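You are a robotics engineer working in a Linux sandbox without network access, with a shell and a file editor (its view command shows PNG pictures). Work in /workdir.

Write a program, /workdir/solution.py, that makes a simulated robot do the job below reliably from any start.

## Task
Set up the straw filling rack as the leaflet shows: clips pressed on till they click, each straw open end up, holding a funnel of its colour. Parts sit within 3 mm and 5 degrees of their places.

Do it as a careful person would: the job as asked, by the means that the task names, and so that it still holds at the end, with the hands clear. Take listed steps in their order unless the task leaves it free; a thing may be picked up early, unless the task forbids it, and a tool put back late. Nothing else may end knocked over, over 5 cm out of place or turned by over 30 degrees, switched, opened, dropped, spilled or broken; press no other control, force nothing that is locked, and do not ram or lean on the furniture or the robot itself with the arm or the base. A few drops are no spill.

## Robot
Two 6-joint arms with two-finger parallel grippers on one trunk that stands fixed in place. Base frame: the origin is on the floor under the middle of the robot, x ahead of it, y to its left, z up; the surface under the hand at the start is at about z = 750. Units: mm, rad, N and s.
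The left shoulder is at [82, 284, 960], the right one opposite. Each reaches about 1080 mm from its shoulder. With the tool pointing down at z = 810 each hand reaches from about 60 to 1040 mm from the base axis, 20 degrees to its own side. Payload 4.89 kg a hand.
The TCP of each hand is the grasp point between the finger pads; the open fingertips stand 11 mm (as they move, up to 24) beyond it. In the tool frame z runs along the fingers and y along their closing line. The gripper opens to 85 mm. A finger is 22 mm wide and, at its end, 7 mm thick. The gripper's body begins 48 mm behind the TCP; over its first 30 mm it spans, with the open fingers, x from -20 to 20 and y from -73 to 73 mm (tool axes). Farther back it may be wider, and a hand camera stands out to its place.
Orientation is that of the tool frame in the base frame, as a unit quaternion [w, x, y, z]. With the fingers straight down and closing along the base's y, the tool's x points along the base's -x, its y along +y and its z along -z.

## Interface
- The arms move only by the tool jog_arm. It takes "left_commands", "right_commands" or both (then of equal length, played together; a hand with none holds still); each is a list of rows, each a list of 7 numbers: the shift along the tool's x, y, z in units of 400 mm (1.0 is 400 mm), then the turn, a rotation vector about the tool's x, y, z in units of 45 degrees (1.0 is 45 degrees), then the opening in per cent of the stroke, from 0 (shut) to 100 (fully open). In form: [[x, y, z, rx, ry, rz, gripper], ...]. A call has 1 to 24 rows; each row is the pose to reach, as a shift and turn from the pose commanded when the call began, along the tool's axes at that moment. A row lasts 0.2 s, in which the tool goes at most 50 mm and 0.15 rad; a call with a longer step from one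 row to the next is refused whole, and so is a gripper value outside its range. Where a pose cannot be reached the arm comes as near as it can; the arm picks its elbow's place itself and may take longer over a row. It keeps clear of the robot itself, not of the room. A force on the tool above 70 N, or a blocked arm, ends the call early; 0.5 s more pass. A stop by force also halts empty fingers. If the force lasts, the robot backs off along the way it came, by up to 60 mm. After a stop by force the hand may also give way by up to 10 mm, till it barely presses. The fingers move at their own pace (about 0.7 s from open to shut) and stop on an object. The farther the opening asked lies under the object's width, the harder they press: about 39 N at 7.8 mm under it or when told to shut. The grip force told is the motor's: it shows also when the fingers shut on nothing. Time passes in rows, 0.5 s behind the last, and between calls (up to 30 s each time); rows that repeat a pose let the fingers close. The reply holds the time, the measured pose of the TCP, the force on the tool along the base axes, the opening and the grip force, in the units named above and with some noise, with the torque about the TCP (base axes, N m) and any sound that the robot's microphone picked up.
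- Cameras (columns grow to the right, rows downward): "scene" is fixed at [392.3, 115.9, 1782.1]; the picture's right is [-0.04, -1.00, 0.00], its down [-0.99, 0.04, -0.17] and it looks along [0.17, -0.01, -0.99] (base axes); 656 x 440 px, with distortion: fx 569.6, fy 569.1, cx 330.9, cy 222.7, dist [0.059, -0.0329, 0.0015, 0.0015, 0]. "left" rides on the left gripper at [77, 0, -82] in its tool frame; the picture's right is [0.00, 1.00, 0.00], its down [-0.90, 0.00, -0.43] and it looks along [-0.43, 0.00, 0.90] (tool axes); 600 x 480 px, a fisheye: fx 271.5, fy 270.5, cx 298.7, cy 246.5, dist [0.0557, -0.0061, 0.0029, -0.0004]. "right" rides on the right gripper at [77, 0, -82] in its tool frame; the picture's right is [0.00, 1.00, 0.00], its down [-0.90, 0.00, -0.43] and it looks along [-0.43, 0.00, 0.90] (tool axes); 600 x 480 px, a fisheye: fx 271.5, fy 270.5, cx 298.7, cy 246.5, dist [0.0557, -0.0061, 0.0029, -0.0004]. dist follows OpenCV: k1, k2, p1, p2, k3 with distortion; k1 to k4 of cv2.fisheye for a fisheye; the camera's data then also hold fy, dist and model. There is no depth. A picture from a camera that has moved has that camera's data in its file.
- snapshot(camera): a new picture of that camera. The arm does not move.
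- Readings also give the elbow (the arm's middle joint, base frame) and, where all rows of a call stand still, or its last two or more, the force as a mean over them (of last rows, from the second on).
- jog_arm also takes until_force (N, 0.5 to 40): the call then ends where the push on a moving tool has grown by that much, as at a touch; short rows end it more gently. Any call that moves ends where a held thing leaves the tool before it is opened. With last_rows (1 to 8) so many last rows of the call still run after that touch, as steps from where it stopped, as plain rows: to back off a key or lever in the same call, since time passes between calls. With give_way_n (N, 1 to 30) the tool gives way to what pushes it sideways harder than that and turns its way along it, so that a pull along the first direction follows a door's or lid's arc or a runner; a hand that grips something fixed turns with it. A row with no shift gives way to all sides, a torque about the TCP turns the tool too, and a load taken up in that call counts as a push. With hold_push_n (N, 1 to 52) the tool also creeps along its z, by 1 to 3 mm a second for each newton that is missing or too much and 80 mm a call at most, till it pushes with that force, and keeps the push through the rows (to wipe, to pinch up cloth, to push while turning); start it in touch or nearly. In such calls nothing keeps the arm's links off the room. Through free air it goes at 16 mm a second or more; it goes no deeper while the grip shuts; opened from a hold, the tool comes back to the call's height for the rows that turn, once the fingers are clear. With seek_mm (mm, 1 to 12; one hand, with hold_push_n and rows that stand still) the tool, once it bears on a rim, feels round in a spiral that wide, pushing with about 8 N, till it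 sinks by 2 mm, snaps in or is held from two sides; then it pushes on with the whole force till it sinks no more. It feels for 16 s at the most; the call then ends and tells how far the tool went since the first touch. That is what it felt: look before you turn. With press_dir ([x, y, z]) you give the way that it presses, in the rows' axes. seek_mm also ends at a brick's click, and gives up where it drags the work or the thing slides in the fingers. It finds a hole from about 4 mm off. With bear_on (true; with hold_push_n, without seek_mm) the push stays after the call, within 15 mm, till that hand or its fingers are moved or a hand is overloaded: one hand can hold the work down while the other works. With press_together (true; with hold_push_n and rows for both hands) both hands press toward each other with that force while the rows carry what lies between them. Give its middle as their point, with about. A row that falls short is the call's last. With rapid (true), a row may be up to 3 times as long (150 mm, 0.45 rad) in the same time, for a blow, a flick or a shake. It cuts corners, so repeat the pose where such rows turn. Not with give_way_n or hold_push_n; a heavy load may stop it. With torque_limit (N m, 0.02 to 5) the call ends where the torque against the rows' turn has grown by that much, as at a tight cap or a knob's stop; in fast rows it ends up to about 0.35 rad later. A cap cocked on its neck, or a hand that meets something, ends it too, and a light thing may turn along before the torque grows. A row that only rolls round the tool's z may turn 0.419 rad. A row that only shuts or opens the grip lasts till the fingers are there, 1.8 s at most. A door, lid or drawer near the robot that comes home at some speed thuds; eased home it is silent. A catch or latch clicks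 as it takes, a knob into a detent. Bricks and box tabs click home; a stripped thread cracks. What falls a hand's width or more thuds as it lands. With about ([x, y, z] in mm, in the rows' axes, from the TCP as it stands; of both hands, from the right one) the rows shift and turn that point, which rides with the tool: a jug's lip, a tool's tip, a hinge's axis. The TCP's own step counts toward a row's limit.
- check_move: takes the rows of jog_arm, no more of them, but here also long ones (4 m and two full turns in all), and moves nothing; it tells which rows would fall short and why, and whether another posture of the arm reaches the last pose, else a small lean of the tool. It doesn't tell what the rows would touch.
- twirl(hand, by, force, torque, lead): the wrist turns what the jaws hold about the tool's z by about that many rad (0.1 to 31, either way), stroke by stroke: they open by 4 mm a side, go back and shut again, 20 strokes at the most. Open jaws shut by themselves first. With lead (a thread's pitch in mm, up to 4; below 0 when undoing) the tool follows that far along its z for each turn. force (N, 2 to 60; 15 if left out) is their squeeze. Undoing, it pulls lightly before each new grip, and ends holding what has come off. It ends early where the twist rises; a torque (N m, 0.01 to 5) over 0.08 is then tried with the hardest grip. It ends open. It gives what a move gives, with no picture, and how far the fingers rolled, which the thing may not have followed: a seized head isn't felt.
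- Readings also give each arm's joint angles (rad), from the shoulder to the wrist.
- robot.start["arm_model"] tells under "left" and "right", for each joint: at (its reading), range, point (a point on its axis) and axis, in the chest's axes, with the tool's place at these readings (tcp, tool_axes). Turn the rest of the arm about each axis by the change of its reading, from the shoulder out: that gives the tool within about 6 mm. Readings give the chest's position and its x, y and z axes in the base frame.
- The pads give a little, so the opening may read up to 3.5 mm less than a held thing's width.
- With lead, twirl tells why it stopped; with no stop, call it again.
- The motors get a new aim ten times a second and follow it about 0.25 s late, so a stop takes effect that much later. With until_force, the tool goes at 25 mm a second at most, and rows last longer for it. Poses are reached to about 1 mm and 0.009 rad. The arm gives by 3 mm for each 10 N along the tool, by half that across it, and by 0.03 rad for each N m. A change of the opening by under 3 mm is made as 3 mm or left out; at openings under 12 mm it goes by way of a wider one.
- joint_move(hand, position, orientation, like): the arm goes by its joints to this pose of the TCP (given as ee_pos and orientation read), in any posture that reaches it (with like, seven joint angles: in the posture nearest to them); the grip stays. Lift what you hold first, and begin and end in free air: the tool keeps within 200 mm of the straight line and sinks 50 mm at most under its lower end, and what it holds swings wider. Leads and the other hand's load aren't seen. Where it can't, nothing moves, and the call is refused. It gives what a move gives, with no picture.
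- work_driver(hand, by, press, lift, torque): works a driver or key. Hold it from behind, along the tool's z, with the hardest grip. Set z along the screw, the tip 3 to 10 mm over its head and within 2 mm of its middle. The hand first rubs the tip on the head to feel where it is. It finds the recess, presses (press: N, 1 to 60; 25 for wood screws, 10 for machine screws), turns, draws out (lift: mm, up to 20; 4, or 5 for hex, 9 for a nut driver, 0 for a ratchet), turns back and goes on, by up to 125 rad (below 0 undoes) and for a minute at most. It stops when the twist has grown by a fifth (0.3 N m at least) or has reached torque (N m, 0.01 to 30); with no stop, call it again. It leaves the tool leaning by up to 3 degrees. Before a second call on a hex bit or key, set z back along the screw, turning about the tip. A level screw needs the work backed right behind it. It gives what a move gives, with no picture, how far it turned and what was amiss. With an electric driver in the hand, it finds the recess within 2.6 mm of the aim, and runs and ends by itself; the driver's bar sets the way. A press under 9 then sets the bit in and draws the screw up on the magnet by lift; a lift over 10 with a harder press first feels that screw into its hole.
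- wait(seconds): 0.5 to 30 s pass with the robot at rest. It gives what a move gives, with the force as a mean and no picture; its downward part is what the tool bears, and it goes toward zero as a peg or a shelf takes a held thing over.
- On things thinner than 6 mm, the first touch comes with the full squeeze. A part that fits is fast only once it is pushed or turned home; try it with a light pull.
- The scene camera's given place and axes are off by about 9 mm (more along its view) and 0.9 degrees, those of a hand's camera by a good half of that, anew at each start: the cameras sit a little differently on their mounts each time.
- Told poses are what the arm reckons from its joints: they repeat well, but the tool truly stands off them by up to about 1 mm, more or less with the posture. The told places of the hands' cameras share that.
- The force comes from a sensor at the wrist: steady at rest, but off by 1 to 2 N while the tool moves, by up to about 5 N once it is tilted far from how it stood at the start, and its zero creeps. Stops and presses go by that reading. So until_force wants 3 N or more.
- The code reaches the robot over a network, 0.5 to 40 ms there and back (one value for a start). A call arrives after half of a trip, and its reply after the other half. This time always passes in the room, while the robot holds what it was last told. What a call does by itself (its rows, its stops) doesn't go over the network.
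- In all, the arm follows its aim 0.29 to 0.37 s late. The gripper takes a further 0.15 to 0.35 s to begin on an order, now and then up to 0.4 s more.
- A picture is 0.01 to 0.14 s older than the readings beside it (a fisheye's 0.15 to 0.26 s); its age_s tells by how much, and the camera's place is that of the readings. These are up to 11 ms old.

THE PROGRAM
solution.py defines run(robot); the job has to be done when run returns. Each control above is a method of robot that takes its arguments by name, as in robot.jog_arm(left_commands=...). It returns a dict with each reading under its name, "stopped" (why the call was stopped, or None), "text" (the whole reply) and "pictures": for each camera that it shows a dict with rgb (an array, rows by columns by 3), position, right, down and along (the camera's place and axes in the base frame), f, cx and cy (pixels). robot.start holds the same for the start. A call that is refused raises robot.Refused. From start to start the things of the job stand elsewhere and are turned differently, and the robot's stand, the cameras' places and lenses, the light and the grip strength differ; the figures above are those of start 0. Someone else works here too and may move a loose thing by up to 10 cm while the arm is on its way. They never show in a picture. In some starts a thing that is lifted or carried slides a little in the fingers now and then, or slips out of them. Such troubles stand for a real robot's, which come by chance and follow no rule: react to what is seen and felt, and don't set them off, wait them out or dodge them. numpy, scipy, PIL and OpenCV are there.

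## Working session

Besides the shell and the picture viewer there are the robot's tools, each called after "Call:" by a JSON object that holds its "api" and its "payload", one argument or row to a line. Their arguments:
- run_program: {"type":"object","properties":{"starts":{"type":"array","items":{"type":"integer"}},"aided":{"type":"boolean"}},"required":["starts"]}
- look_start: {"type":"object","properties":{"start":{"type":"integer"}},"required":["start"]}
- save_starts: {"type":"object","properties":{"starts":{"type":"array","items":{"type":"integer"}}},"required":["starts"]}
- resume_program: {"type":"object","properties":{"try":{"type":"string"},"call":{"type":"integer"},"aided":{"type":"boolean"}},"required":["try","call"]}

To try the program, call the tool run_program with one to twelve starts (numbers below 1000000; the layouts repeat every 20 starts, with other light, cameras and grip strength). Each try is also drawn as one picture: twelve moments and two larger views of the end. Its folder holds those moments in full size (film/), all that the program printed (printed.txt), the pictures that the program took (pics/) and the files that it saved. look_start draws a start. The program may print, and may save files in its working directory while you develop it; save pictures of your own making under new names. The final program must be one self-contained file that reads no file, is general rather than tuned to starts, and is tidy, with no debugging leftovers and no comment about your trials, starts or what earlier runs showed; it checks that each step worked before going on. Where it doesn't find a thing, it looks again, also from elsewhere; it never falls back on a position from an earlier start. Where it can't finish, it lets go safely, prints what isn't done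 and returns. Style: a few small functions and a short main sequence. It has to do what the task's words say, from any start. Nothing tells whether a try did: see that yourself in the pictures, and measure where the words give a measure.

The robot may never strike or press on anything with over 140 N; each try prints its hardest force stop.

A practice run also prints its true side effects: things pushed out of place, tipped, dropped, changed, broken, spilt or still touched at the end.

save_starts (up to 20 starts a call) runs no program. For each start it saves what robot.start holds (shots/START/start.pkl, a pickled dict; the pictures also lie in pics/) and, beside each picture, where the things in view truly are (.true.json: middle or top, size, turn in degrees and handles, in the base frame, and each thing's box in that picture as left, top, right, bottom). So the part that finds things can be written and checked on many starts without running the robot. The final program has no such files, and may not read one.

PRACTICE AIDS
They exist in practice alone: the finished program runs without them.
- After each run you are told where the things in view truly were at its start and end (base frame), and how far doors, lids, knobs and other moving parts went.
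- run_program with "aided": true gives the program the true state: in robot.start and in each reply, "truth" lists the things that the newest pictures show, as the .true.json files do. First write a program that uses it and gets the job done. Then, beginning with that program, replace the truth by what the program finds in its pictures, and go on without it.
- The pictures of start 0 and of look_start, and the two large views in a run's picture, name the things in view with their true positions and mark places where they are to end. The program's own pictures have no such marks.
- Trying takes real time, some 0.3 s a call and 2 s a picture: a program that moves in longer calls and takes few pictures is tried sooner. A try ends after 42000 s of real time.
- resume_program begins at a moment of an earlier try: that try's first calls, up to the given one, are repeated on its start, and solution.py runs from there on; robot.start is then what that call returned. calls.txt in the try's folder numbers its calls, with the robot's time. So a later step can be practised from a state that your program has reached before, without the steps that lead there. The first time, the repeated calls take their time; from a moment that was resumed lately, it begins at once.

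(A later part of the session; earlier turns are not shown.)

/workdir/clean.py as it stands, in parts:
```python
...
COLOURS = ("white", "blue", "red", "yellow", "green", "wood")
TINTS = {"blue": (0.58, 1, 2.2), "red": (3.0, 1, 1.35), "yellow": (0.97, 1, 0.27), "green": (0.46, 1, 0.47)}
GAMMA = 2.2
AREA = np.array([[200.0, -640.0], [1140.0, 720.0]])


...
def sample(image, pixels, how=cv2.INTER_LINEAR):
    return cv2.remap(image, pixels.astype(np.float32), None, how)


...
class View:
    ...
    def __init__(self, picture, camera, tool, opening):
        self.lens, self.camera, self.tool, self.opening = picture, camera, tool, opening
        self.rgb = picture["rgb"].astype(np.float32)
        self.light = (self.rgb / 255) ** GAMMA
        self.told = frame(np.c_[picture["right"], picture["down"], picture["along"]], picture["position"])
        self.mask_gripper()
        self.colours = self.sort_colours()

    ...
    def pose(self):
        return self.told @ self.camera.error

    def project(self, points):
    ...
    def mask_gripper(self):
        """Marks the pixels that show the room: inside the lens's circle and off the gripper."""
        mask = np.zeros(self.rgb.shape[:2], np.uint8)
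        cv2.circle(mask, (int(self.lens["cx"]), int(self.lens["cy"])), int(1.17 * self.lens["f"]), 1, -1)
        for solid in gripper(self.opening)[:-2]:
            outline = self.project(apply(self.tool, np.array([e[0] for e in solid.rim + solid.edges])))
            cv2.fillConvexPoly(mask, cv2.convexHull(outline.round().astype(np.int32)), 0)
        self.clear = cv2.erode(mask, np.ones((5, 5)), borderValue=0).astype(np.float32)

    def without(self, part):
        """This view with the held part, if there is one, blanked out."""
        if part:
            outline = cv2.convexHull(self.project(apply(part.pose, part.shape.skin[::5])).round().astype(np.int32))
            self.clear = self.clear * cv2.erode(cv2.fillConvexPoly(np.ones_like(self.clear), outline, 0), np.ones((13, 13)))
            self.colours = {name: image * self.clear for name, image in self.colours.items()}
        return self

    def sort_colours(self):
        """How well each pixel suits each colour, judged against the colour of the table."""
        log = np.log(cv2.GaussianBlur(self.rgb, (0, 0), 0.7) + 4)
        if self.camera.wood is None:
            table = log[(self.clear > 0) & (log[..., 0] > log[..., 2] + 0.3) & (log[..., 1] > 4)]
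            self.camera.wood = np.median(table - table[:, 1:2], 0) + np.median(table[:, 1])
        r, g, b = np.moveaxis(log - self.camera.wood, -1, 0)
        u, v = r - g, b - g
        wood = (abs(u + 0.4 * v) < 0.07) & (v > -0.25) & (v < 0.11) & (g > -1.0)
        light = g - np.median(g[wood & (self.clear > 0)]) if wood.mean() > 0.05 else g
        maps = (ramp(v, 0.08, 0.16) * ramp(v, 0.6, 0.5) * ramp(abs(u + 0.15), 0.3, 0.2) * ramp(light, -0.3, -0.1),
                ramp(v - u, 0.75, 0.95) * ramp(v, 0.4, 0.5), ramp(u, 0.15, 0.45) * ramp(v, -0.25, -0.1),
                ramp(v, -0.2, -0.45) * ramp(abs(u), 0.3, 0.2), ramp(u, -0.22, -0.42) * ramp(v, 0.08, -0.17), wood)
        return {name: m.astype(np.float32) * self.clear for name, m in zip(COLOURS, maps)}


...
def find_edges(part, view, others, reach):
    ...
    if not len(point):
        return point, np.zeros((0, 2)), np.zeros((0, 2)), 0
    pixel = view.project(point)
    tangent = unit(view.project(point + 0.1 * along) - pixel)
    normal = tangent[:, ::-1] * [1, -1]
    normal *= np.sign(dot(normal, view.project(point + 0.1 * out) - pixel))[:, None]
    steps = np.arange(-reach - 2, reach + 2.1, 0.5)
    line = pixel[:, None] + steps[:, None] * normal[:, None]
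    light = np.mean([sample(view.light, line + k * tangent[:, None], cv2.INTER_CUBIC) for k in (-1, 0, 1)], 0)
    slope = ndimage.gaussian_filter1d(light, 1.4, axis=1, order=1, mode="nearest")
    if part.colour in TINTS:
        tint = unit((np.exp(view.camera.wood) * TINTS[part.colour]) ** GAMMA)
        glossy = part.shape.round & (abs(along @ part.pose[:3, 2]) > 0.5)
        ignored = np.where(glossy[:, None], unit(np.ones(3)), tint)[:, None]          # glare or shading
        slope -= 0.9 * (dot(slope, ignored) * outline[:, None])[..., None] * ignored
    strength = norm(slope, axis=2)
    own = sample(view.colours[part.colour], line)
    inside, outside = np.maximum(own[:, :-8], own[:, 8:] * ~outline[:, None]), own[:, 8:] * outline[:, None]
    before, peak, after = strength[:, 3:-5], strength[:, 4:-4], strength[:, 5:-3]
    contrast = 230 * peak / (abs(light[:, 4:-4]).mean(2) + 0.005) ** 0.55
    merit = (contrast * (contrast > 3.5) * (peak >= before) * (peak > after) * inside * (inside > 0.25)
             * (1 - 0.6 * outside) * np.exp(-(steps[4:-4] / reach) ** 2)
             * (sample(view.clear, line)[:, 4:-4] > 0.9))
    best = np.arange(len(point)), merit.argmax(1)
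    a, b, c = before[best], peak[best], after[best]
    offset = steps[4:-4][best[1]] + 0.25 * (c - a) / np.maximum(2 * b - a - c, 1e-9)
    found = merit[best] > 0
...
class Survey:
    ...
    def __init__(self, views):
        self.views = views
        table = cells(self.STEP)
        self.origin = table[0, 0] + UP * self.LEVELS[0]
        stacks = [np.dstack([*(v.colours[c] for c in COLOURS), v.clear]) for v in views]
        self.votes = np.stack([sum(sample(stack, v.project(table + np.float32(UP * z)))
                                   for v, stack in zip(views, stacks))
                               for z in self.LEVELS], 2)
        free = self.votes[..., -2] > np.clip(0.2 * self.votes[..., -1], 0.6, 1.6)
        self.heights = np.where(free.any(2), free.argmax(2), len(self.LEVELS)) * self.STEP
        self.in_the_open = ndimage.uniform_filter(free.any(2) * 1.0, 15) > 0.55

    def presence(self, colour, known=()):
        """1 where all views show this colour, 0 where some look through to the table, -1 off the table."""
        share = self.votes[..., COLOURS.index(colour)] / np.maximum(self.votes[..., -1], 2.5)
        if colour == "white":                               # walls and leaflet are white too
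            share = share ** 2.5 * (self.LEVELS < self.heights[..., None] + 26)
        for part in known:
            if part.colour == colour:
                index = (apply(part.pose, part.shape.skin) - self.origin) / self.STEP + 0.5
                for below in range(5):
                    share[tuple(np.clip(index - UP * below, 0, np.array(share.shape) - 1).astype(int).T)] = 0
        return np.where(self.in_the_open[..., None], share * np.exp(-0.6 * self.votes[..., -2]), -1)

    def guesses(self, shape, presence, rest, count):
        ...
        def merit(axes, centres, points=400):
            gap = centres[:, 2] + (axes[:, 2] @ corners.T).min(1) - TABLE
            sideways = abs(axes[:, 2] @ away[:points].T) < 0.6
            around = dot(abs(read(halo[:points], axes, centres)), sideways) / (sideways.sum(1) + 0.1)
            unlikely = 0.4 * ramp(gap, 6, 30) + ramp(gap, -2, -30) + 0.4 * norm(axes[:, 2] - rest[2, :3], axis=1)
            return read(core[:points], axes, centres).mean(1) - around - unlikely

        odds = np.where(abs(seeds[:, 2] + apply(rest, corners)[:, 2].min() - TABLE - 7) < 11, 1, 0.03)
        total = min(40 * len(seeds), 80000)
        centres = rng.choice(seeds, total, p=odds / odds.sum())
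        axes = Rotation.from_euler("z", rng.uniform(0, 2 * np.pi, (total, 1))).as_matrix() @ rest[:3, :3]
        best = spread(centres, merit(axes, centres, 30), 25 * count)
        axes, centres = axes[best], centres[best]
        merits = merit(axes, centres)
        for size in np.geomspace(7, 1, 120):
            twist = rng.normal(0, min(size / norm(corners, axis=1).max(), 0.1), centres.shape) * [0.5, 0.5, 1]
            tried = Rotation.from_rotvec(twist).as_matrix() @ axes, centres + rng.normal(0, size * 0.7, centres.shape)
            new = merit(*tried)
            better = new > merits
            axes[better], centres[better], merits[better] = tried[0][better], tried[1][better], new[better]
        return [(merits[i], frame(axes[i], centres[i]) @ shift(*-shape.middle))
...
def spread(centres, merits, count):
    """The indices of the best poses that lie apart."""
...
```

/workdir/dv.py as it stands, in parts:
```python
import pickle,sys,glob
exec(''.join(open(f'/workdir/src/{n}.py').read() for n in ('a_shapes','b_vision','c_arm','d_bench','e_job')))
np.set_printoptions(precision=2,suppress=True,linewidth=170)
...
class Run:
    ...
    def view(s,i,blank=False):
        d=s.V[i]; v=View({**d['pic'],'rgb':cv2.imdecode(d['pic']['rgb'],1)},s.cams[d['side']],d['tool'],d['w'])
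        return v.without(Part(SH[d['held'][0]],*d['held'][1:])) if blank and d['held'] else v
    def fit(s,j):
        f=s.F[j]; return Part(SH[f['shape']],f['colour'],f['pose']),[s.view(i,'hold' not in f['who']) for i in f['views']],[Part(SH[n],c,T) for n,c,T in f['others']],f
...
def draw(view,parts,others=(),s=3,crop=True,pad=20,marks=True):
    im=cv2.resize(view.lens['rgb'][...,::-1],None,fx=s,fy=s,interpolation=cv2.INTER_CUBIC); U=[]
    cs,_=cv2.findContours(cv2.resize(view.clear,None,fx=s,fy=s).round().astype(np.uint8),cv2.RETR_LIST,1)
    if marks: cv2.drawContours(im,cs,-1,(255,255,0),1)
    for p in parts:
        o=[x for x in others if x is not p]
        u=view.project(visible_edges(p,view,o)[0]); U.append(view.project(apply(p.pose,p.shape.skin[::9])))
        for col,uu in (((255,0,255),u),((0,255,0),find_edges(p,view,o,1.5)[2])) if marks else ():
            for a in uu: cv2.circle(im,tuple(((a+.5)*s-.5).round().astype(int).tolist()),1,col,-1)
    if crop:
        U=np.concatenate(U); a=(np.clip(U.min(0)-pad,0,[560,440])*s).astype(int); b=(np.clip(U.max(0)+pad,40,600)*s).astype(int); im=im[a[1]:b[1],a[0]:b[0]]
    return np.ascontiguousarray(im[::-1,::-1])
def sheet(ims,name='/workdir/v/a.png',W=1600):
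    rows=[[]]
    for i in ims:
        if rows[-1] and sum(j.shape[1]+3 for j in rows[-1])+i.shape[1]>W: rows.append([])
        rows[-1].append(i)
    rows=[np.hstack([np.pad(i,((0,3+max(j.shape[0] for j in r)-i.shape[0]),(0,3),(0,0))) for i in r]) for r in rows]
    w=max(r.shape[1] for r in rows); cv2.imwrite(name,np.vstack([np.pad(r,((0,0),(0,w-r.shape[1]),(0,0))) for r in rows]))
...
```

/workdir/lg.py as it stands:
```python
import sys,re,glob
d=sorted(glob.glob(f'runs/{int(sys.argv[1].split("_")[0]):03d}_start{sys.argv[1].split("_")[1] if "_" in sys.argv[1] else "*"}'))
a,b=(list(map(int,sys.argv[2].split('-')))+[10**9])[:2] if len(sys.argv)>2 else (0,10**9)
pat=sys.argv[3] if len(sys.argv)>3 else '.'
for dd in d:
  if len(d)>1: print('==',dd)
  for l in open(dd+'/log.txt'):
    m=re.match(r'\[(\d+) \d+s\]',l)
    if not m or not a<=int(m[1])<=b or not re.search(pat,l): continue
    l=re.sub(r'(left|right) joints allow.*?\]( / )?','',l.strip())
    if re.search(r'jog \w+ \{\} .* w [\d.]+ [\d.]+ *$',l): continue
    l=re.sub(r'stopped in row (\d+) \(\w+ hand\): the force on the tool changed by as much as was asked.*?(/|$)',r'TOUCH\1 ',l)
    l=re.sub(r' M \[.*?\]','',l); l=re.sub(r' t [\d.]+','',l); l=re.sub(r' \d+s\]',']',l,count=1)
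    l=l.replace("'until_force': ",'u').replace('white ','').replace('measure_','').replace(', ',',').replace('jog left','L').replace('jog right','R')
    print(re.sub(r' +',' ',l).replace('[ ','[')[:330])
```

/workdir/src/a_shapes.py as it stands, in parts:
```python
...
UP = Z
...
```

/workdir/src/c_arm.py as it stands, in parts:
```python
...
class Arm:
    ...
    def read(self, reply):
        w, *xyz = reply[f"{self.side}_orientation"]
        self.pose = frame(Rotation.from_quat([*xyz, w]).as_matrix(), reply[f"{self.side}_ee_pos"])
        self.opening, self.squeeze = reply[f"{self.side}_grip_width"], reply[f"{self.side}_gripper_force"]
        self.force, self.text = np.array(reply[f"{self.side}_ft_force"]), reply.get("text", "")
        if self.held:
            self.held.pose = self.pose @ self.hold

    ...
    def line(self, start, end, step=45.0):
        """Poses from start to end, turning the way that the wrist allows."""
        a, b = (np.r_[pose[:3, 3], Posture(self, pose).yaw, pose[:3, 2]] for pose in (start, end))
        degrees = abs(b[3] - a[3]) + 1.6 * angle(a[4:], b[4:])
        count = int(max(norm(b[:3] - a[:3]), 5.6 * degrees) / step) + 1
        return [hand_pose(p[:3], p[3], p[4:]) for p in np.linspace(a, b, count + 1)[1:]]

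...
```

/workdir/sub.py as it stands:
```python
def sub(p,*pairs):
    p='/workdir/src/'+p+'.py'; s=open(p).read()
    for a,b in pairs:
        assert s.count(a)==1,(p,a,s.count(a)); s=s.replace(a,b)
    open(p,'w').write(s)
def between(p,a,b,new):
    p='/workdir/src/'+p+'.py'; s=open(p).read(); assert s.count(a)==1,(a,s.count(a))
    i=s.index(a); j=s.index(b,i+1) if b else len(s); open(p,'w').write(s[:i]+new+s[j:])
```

View /workdir/runs/016_start20/film.png

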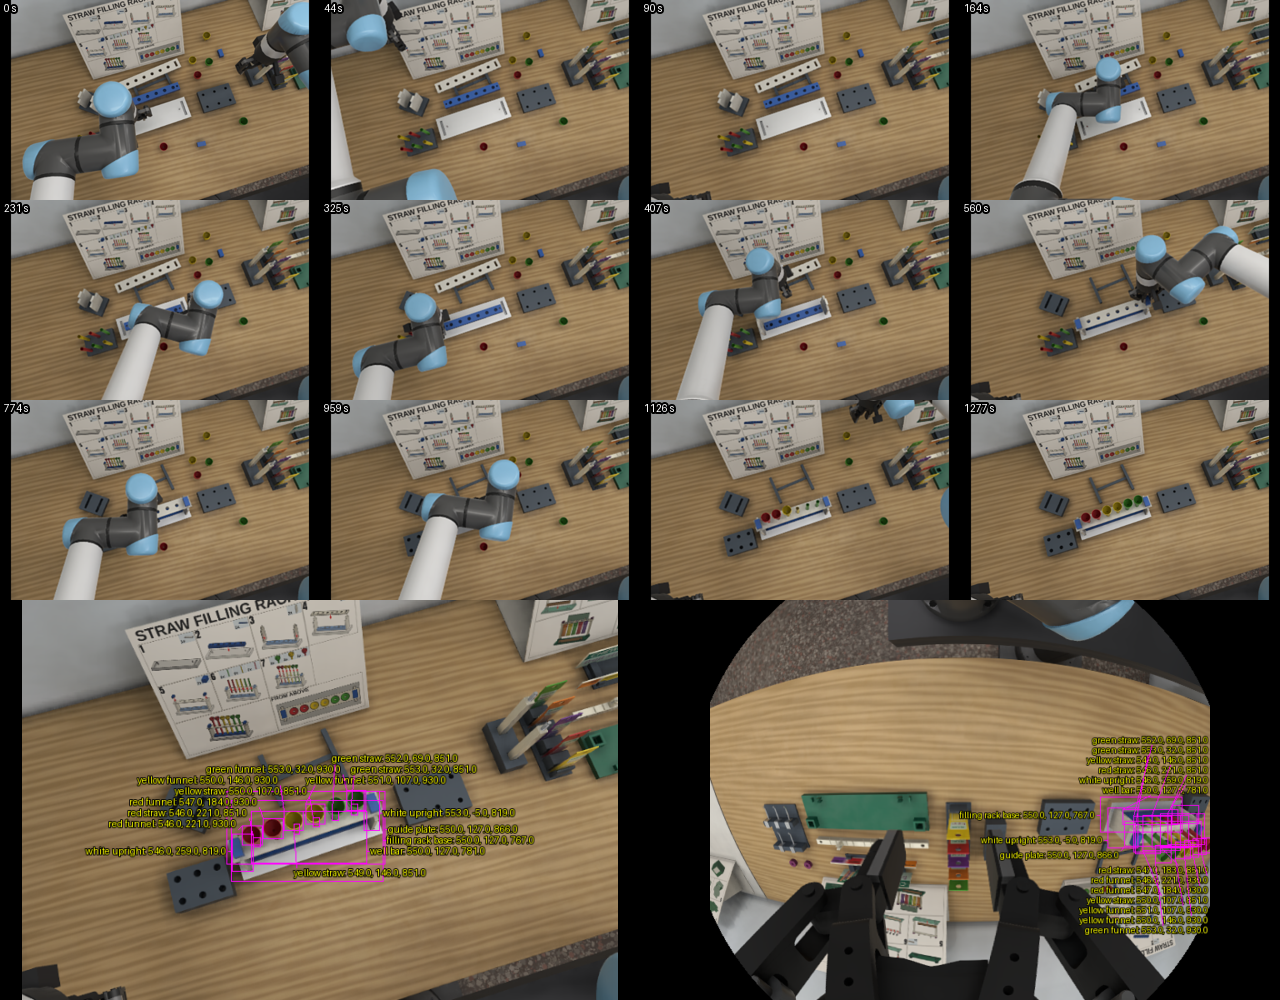

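```bash
cd /workdir && cat > t19.py <<'E'
from dv import *
R=Run('16_22'); ims=[]
for j in (40,42,45,47):
    p,vs,o,f=R.fit(j); ims+=[draw(v,[p],o,s=2.5 if j in(40,45) else 1.5,marks=False,pad=10) for v in vs]
p=R.fit(45)[0]
for i in range(70,91):
    v=R.view(i); u=v.project(p.middle)
    if sample(v.clear,u[None,None])[0,0]>.9: ims.append(draw(v,[p],s=4,marks=False,pad=8)); print(i,norm(v.pose[:3,3]-p.middle))
sheet(ims)
E
python3 t19.py
```

```text
70 577.7602089565672
72 568.3110352610831
73 531.3523746319067
74 410.81764362967346
75 516.881135862346
80 583.2902523899407
81 413.8304781899635
82 531.6847209875883
83 424.4854704132375
84 657.6339613596388
```

View /workdir/v/a.png

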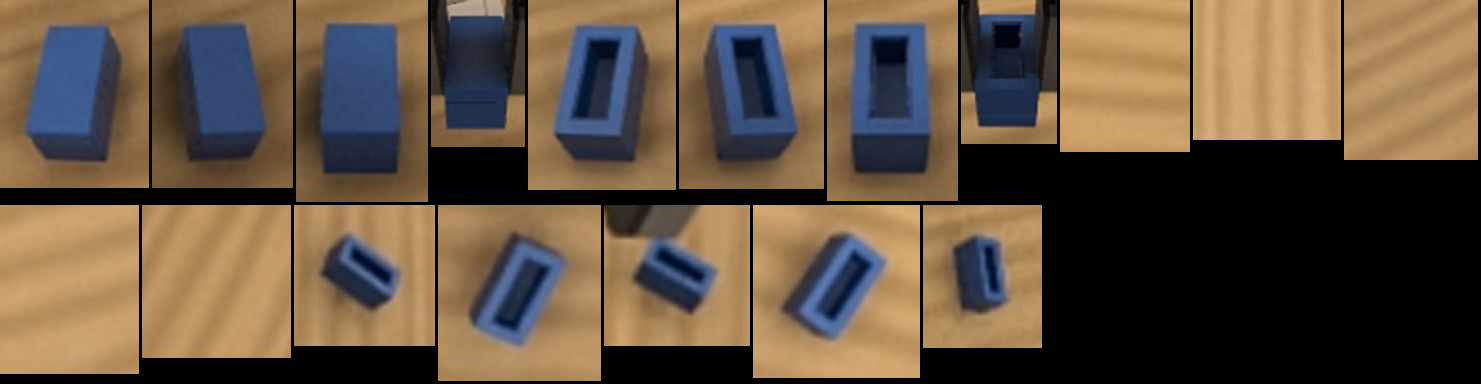

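```bash
cd /workdir && python3 lg.py 16_20 0 'fit#(8[89]|9[0-2]|150|160|15[4-5]) ' | cut -c1-120; python3 dv.py 16_20 3 150 160 91 155
```

```text
[400] fit#88 hold [111] 0.43 yellow straw [548.75 145.38 961.79] yaw -73.42 tilt 0.12 d [-0.21 0.14 -0.21 0.02 0.03 -0. 
[416] fit#89 track_base [112,113] 0.96 base [549.66 126.81 760.33] yaw -88.30 tilt 0.00 d [0.04 0.09 -0.09 -0. -0. 0. ]
[416] fit#90 mounted [112,113] 0.83 guide plate [549.85 126.99 865.07] yaw -88.47 tilt 0.48 d [0.26 0.62 -0.23 -0.22 -0.
[416] fit#91 mounted [112,113] 0.52 yellow straw [549.59 145.34 855.19] yaw -73.42 tilt 0.54 d [0.13 0.1 0.09 -0.7 -0.28
[420] fit#92 pick [114,115] 0.97 yellow straw [494.76 316.78 835.48] yaw -11.47 tilt 0.01 d [0.15 0.09 7.28 0.08 -0.03 -
[599] fit#150 mounted [166,167] 0.39 yellow straw [548.94 145.44 854.66] yaw -73.38 tilt 0.32 d [0.06 -0.02 0. 0.04 0.01
[606] fit#154 pick [170] 0.70 yellow funnel [830.44 -200.7 770.29] yaw 2.70 tilt 0.02 d [0.01 -0.02 -0. 0. 0. -0. ]
[611] fit#155 hold [171] 0.94 yellow funnel [830.05 -200.77 811.02] yaw 2.75 tilt 0.62 d [0.06 0.17 -1.52 0.32 -0.46 0. 
[630] fit#160 mounted [175,176] 0.38 yellow straw [549.84 107.22 855.08] yaw -73.13 tilt 0.17 d [0.05 -0.09 0. 0.05 0.04
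```

View /workdir/v/a.png

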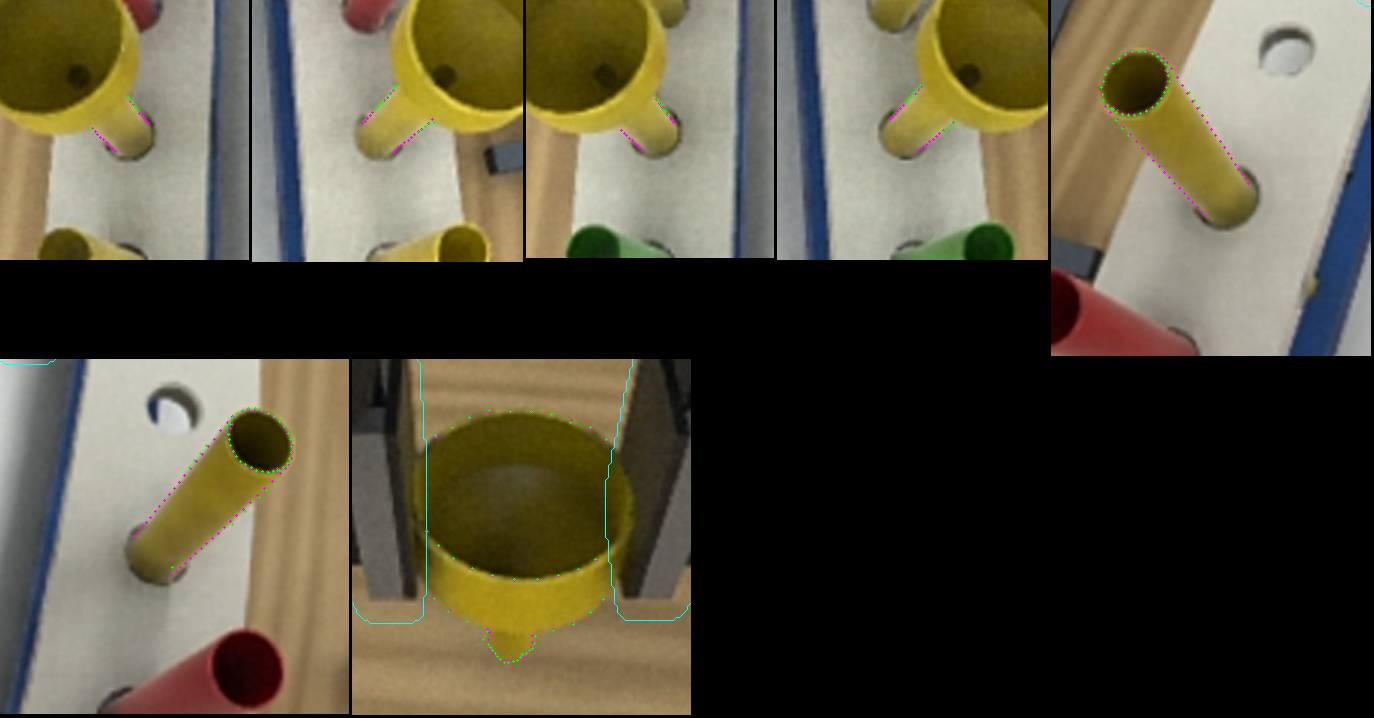

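```bash
cd /workdir && cat > t20.py <<'E'
from dv import *
from collections import defaultdict
S=defaultdict(list)
for name in sys.argv[1:]:
  R=Run(name)
  for j,f in enumerate(R.F):
    if f['shape'] in('straw','funnel') and f['who']!='pick' and f['colour']=='yellow' and not (f['shape']=='straw' and any(o[0]=='funnel' and norm(o[2][:2,3]-f['pose'][:2,3])<8 for o in f['others'])):
        p,vs,o,f=R.fit(j); m=p.middle
        r=fit(p,vs,(.5,.5,.3,.3,.3,.01),o); S[p.shape.name,f['who']].append(r)
for k,v in S.items(): print(k,np.sort(v))
E
python3 t20.py 16_20 16_23 15_1
python3 - <<'E'
from sub import *
sub('b_vision',('''    return cv2.remap(image, pixels.astype(np.float32), None, how)
''','''    """The image's values at these pixels; bytes count from 0 to 1."""
    values = cv2.remap(image, pixels.astype(np.float32), None, how)
    return values / np.float32(255) if image.dtype == np.uint8 else values
'''),
('''        self.rgb = picture["rgb"].astype(np.float32)
        self.light = (self.rgb / 255) ** GAMMA
''','''        self.rgb = np.ascontiguousarray(picture["rgb"], np.uint8)
'''),
('''GAMMA = 2.2
''','''GAMMA = 2.2
LIGHT = np.linspace(0, 1, 256, dtype=np.float32) ** GAMMA
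'''),
('''self.lens["f"]), 1, -1)''','''self.lens["f"]), 255, -1)'''),
('''borderValue=0).astype(np.float32)''','''borderValue=0)'''),
('''            self.clear = self.clear * cv2.erode(cv2.fillConvexPoly(np.ones_like(self.clear), outline, 0), np.ones((13, 13)))
            self.colours = {name: image * self.clear for name, image in self.colours.items()}
''','''            covered = cv2.dilate(cv2.fillConvexPoly(np.zeros_like(self.clear), outline, 1), np.ones((13, 13))) > 0
            for image in (self.clear, *self.colours.values()):
                image[covered] = 0
'''),
("cv2.GaussianBlur(self.rgb, (0, 0), 0.7)","cv2.GaussianBlur(self.rgb.astype(np.float32), (0, 0), 0.7)"),
("{name: m.astype(np.float32) * self.clear for","{name: (m * self.clear).astype(np.uint8) for"),
('''    light = np.mean([sample(view.light, line''','''    image = cv2.LUT(view.rgb, LIGHT)
    light = np.mean([sample(image, line'''),
('''    own = sample(view.colours[part.colour], line)
    inside, outside = np.maximum(own[:, :-8], own[:, 8:] * ~outline[:, None]), own[:, 8:] * outline[:, None]
''','''    deep, within, beyond = (sample(view.colours[part.colour], line[:, 4:-4] + k * normal[:, None]) for k in (-4, -2, 2))
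    inside, outside = np.max([deep * part.shape.round, within, beyond * ~outline[:, None]], 0), beyond * outline[:, None]
'''),
('''        self.votes = np.stack([sum(sample(stack, v.project(table + np.float32(UP * z)))
                                   for v, stack in zip(views, stacks))
                               for z in self.LEVELS], 2)
        free = self.votes[..., -2] > np.clip(0.2 * self.votes[..., -1], 0.6, 1.6)
''','''        self.votes = np.empty((*table.shape[:2], len(self.LEVELS), len(COLOURS) + 1), np.float16)
        for i, z in enumerate(self.LEVELS):
            self.votes[:, :, i] = sum(sample(stack, v.project(table + np.float32(UP * z))) for v, stack in zip(views, stacks))
        self.wood, self.seen = (self.votes[..., i].astype(np.float32) for i in (-2, -1))
        free = self.wood > np.clip(0.2 * self.seen, 0.6, 1.6)
'''),
("np.maximum(self.votes[..., -1], 2.5)","np.maximum(self.seen, 2.5)"),
("np.exp(-0.6 * self.votes[..., -2])","np.exp(-0.6 * self.wood)"),
('''        best = spread(centres, merit(axes, centres, 30), 25 * count)
''','''        rough = [merit(axes[i:i + 5000], centres[i:i + 5000], 30) for i in range(0, total, 5000)]
        best = spread(centres, np.concatenate(rough), 25 * count)
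'''),
)
s=open('dv.py').read().replace("cv2.resize(view.clear,None,fx=s,fy=s).round().astype(np.uint8)","(cv2.resize(view.clear,None,fx=s,fy=s)>127).astype(np.uint8)"); open('dv.py','w').write(s)
E
python3 t20.py 16_20 16_23 15_1; /usr/bin/time -f %MkB python3 t7.py 2 2>&1 | tail -n 14 || true
```

```text
('straw', 'measure_hold') [0.41 0.43 0.45 0.47 0.47 0.48 0.49 0.51 0.52 0.88 0.91 0.97 0.97 0.98 0.98]
('straw', 'measure_mounted') [0.52 0.52 0.53 0.54 0.57 0.59 0.64 0.65]
('funnel', 'measure_hold') [0.71 0.73 0.8  0.84 0.84 0.85 0.91 0.94]
('funnel', 'measure_mounted') [0.76 0.82 0.88 0.88]
('straw', 'mount') [0.65 0.66]
('straw', 'measure_hold') [0.68 0.82 0.83 0.86 0.87 0.88 0.9  0.91 0.91 0.91 0.92 0.93 0.96 0.96 0.97]
('straw', 'measure_mounted') [0.9  0.91 0.91 0.92 0.94 0.94 0.94 0.94]
('funnel', 'measure_hold') [0.71 0.73 0.8  0.84 0.84 0.89 0.91 0.94]
('funnel', 'measure_mounted') [0.77 0.81 0.88 0.88]
('straw', 'mount') [0.91 0.96]
bash: line 237: /usr/bin/time: No such file or directory
```

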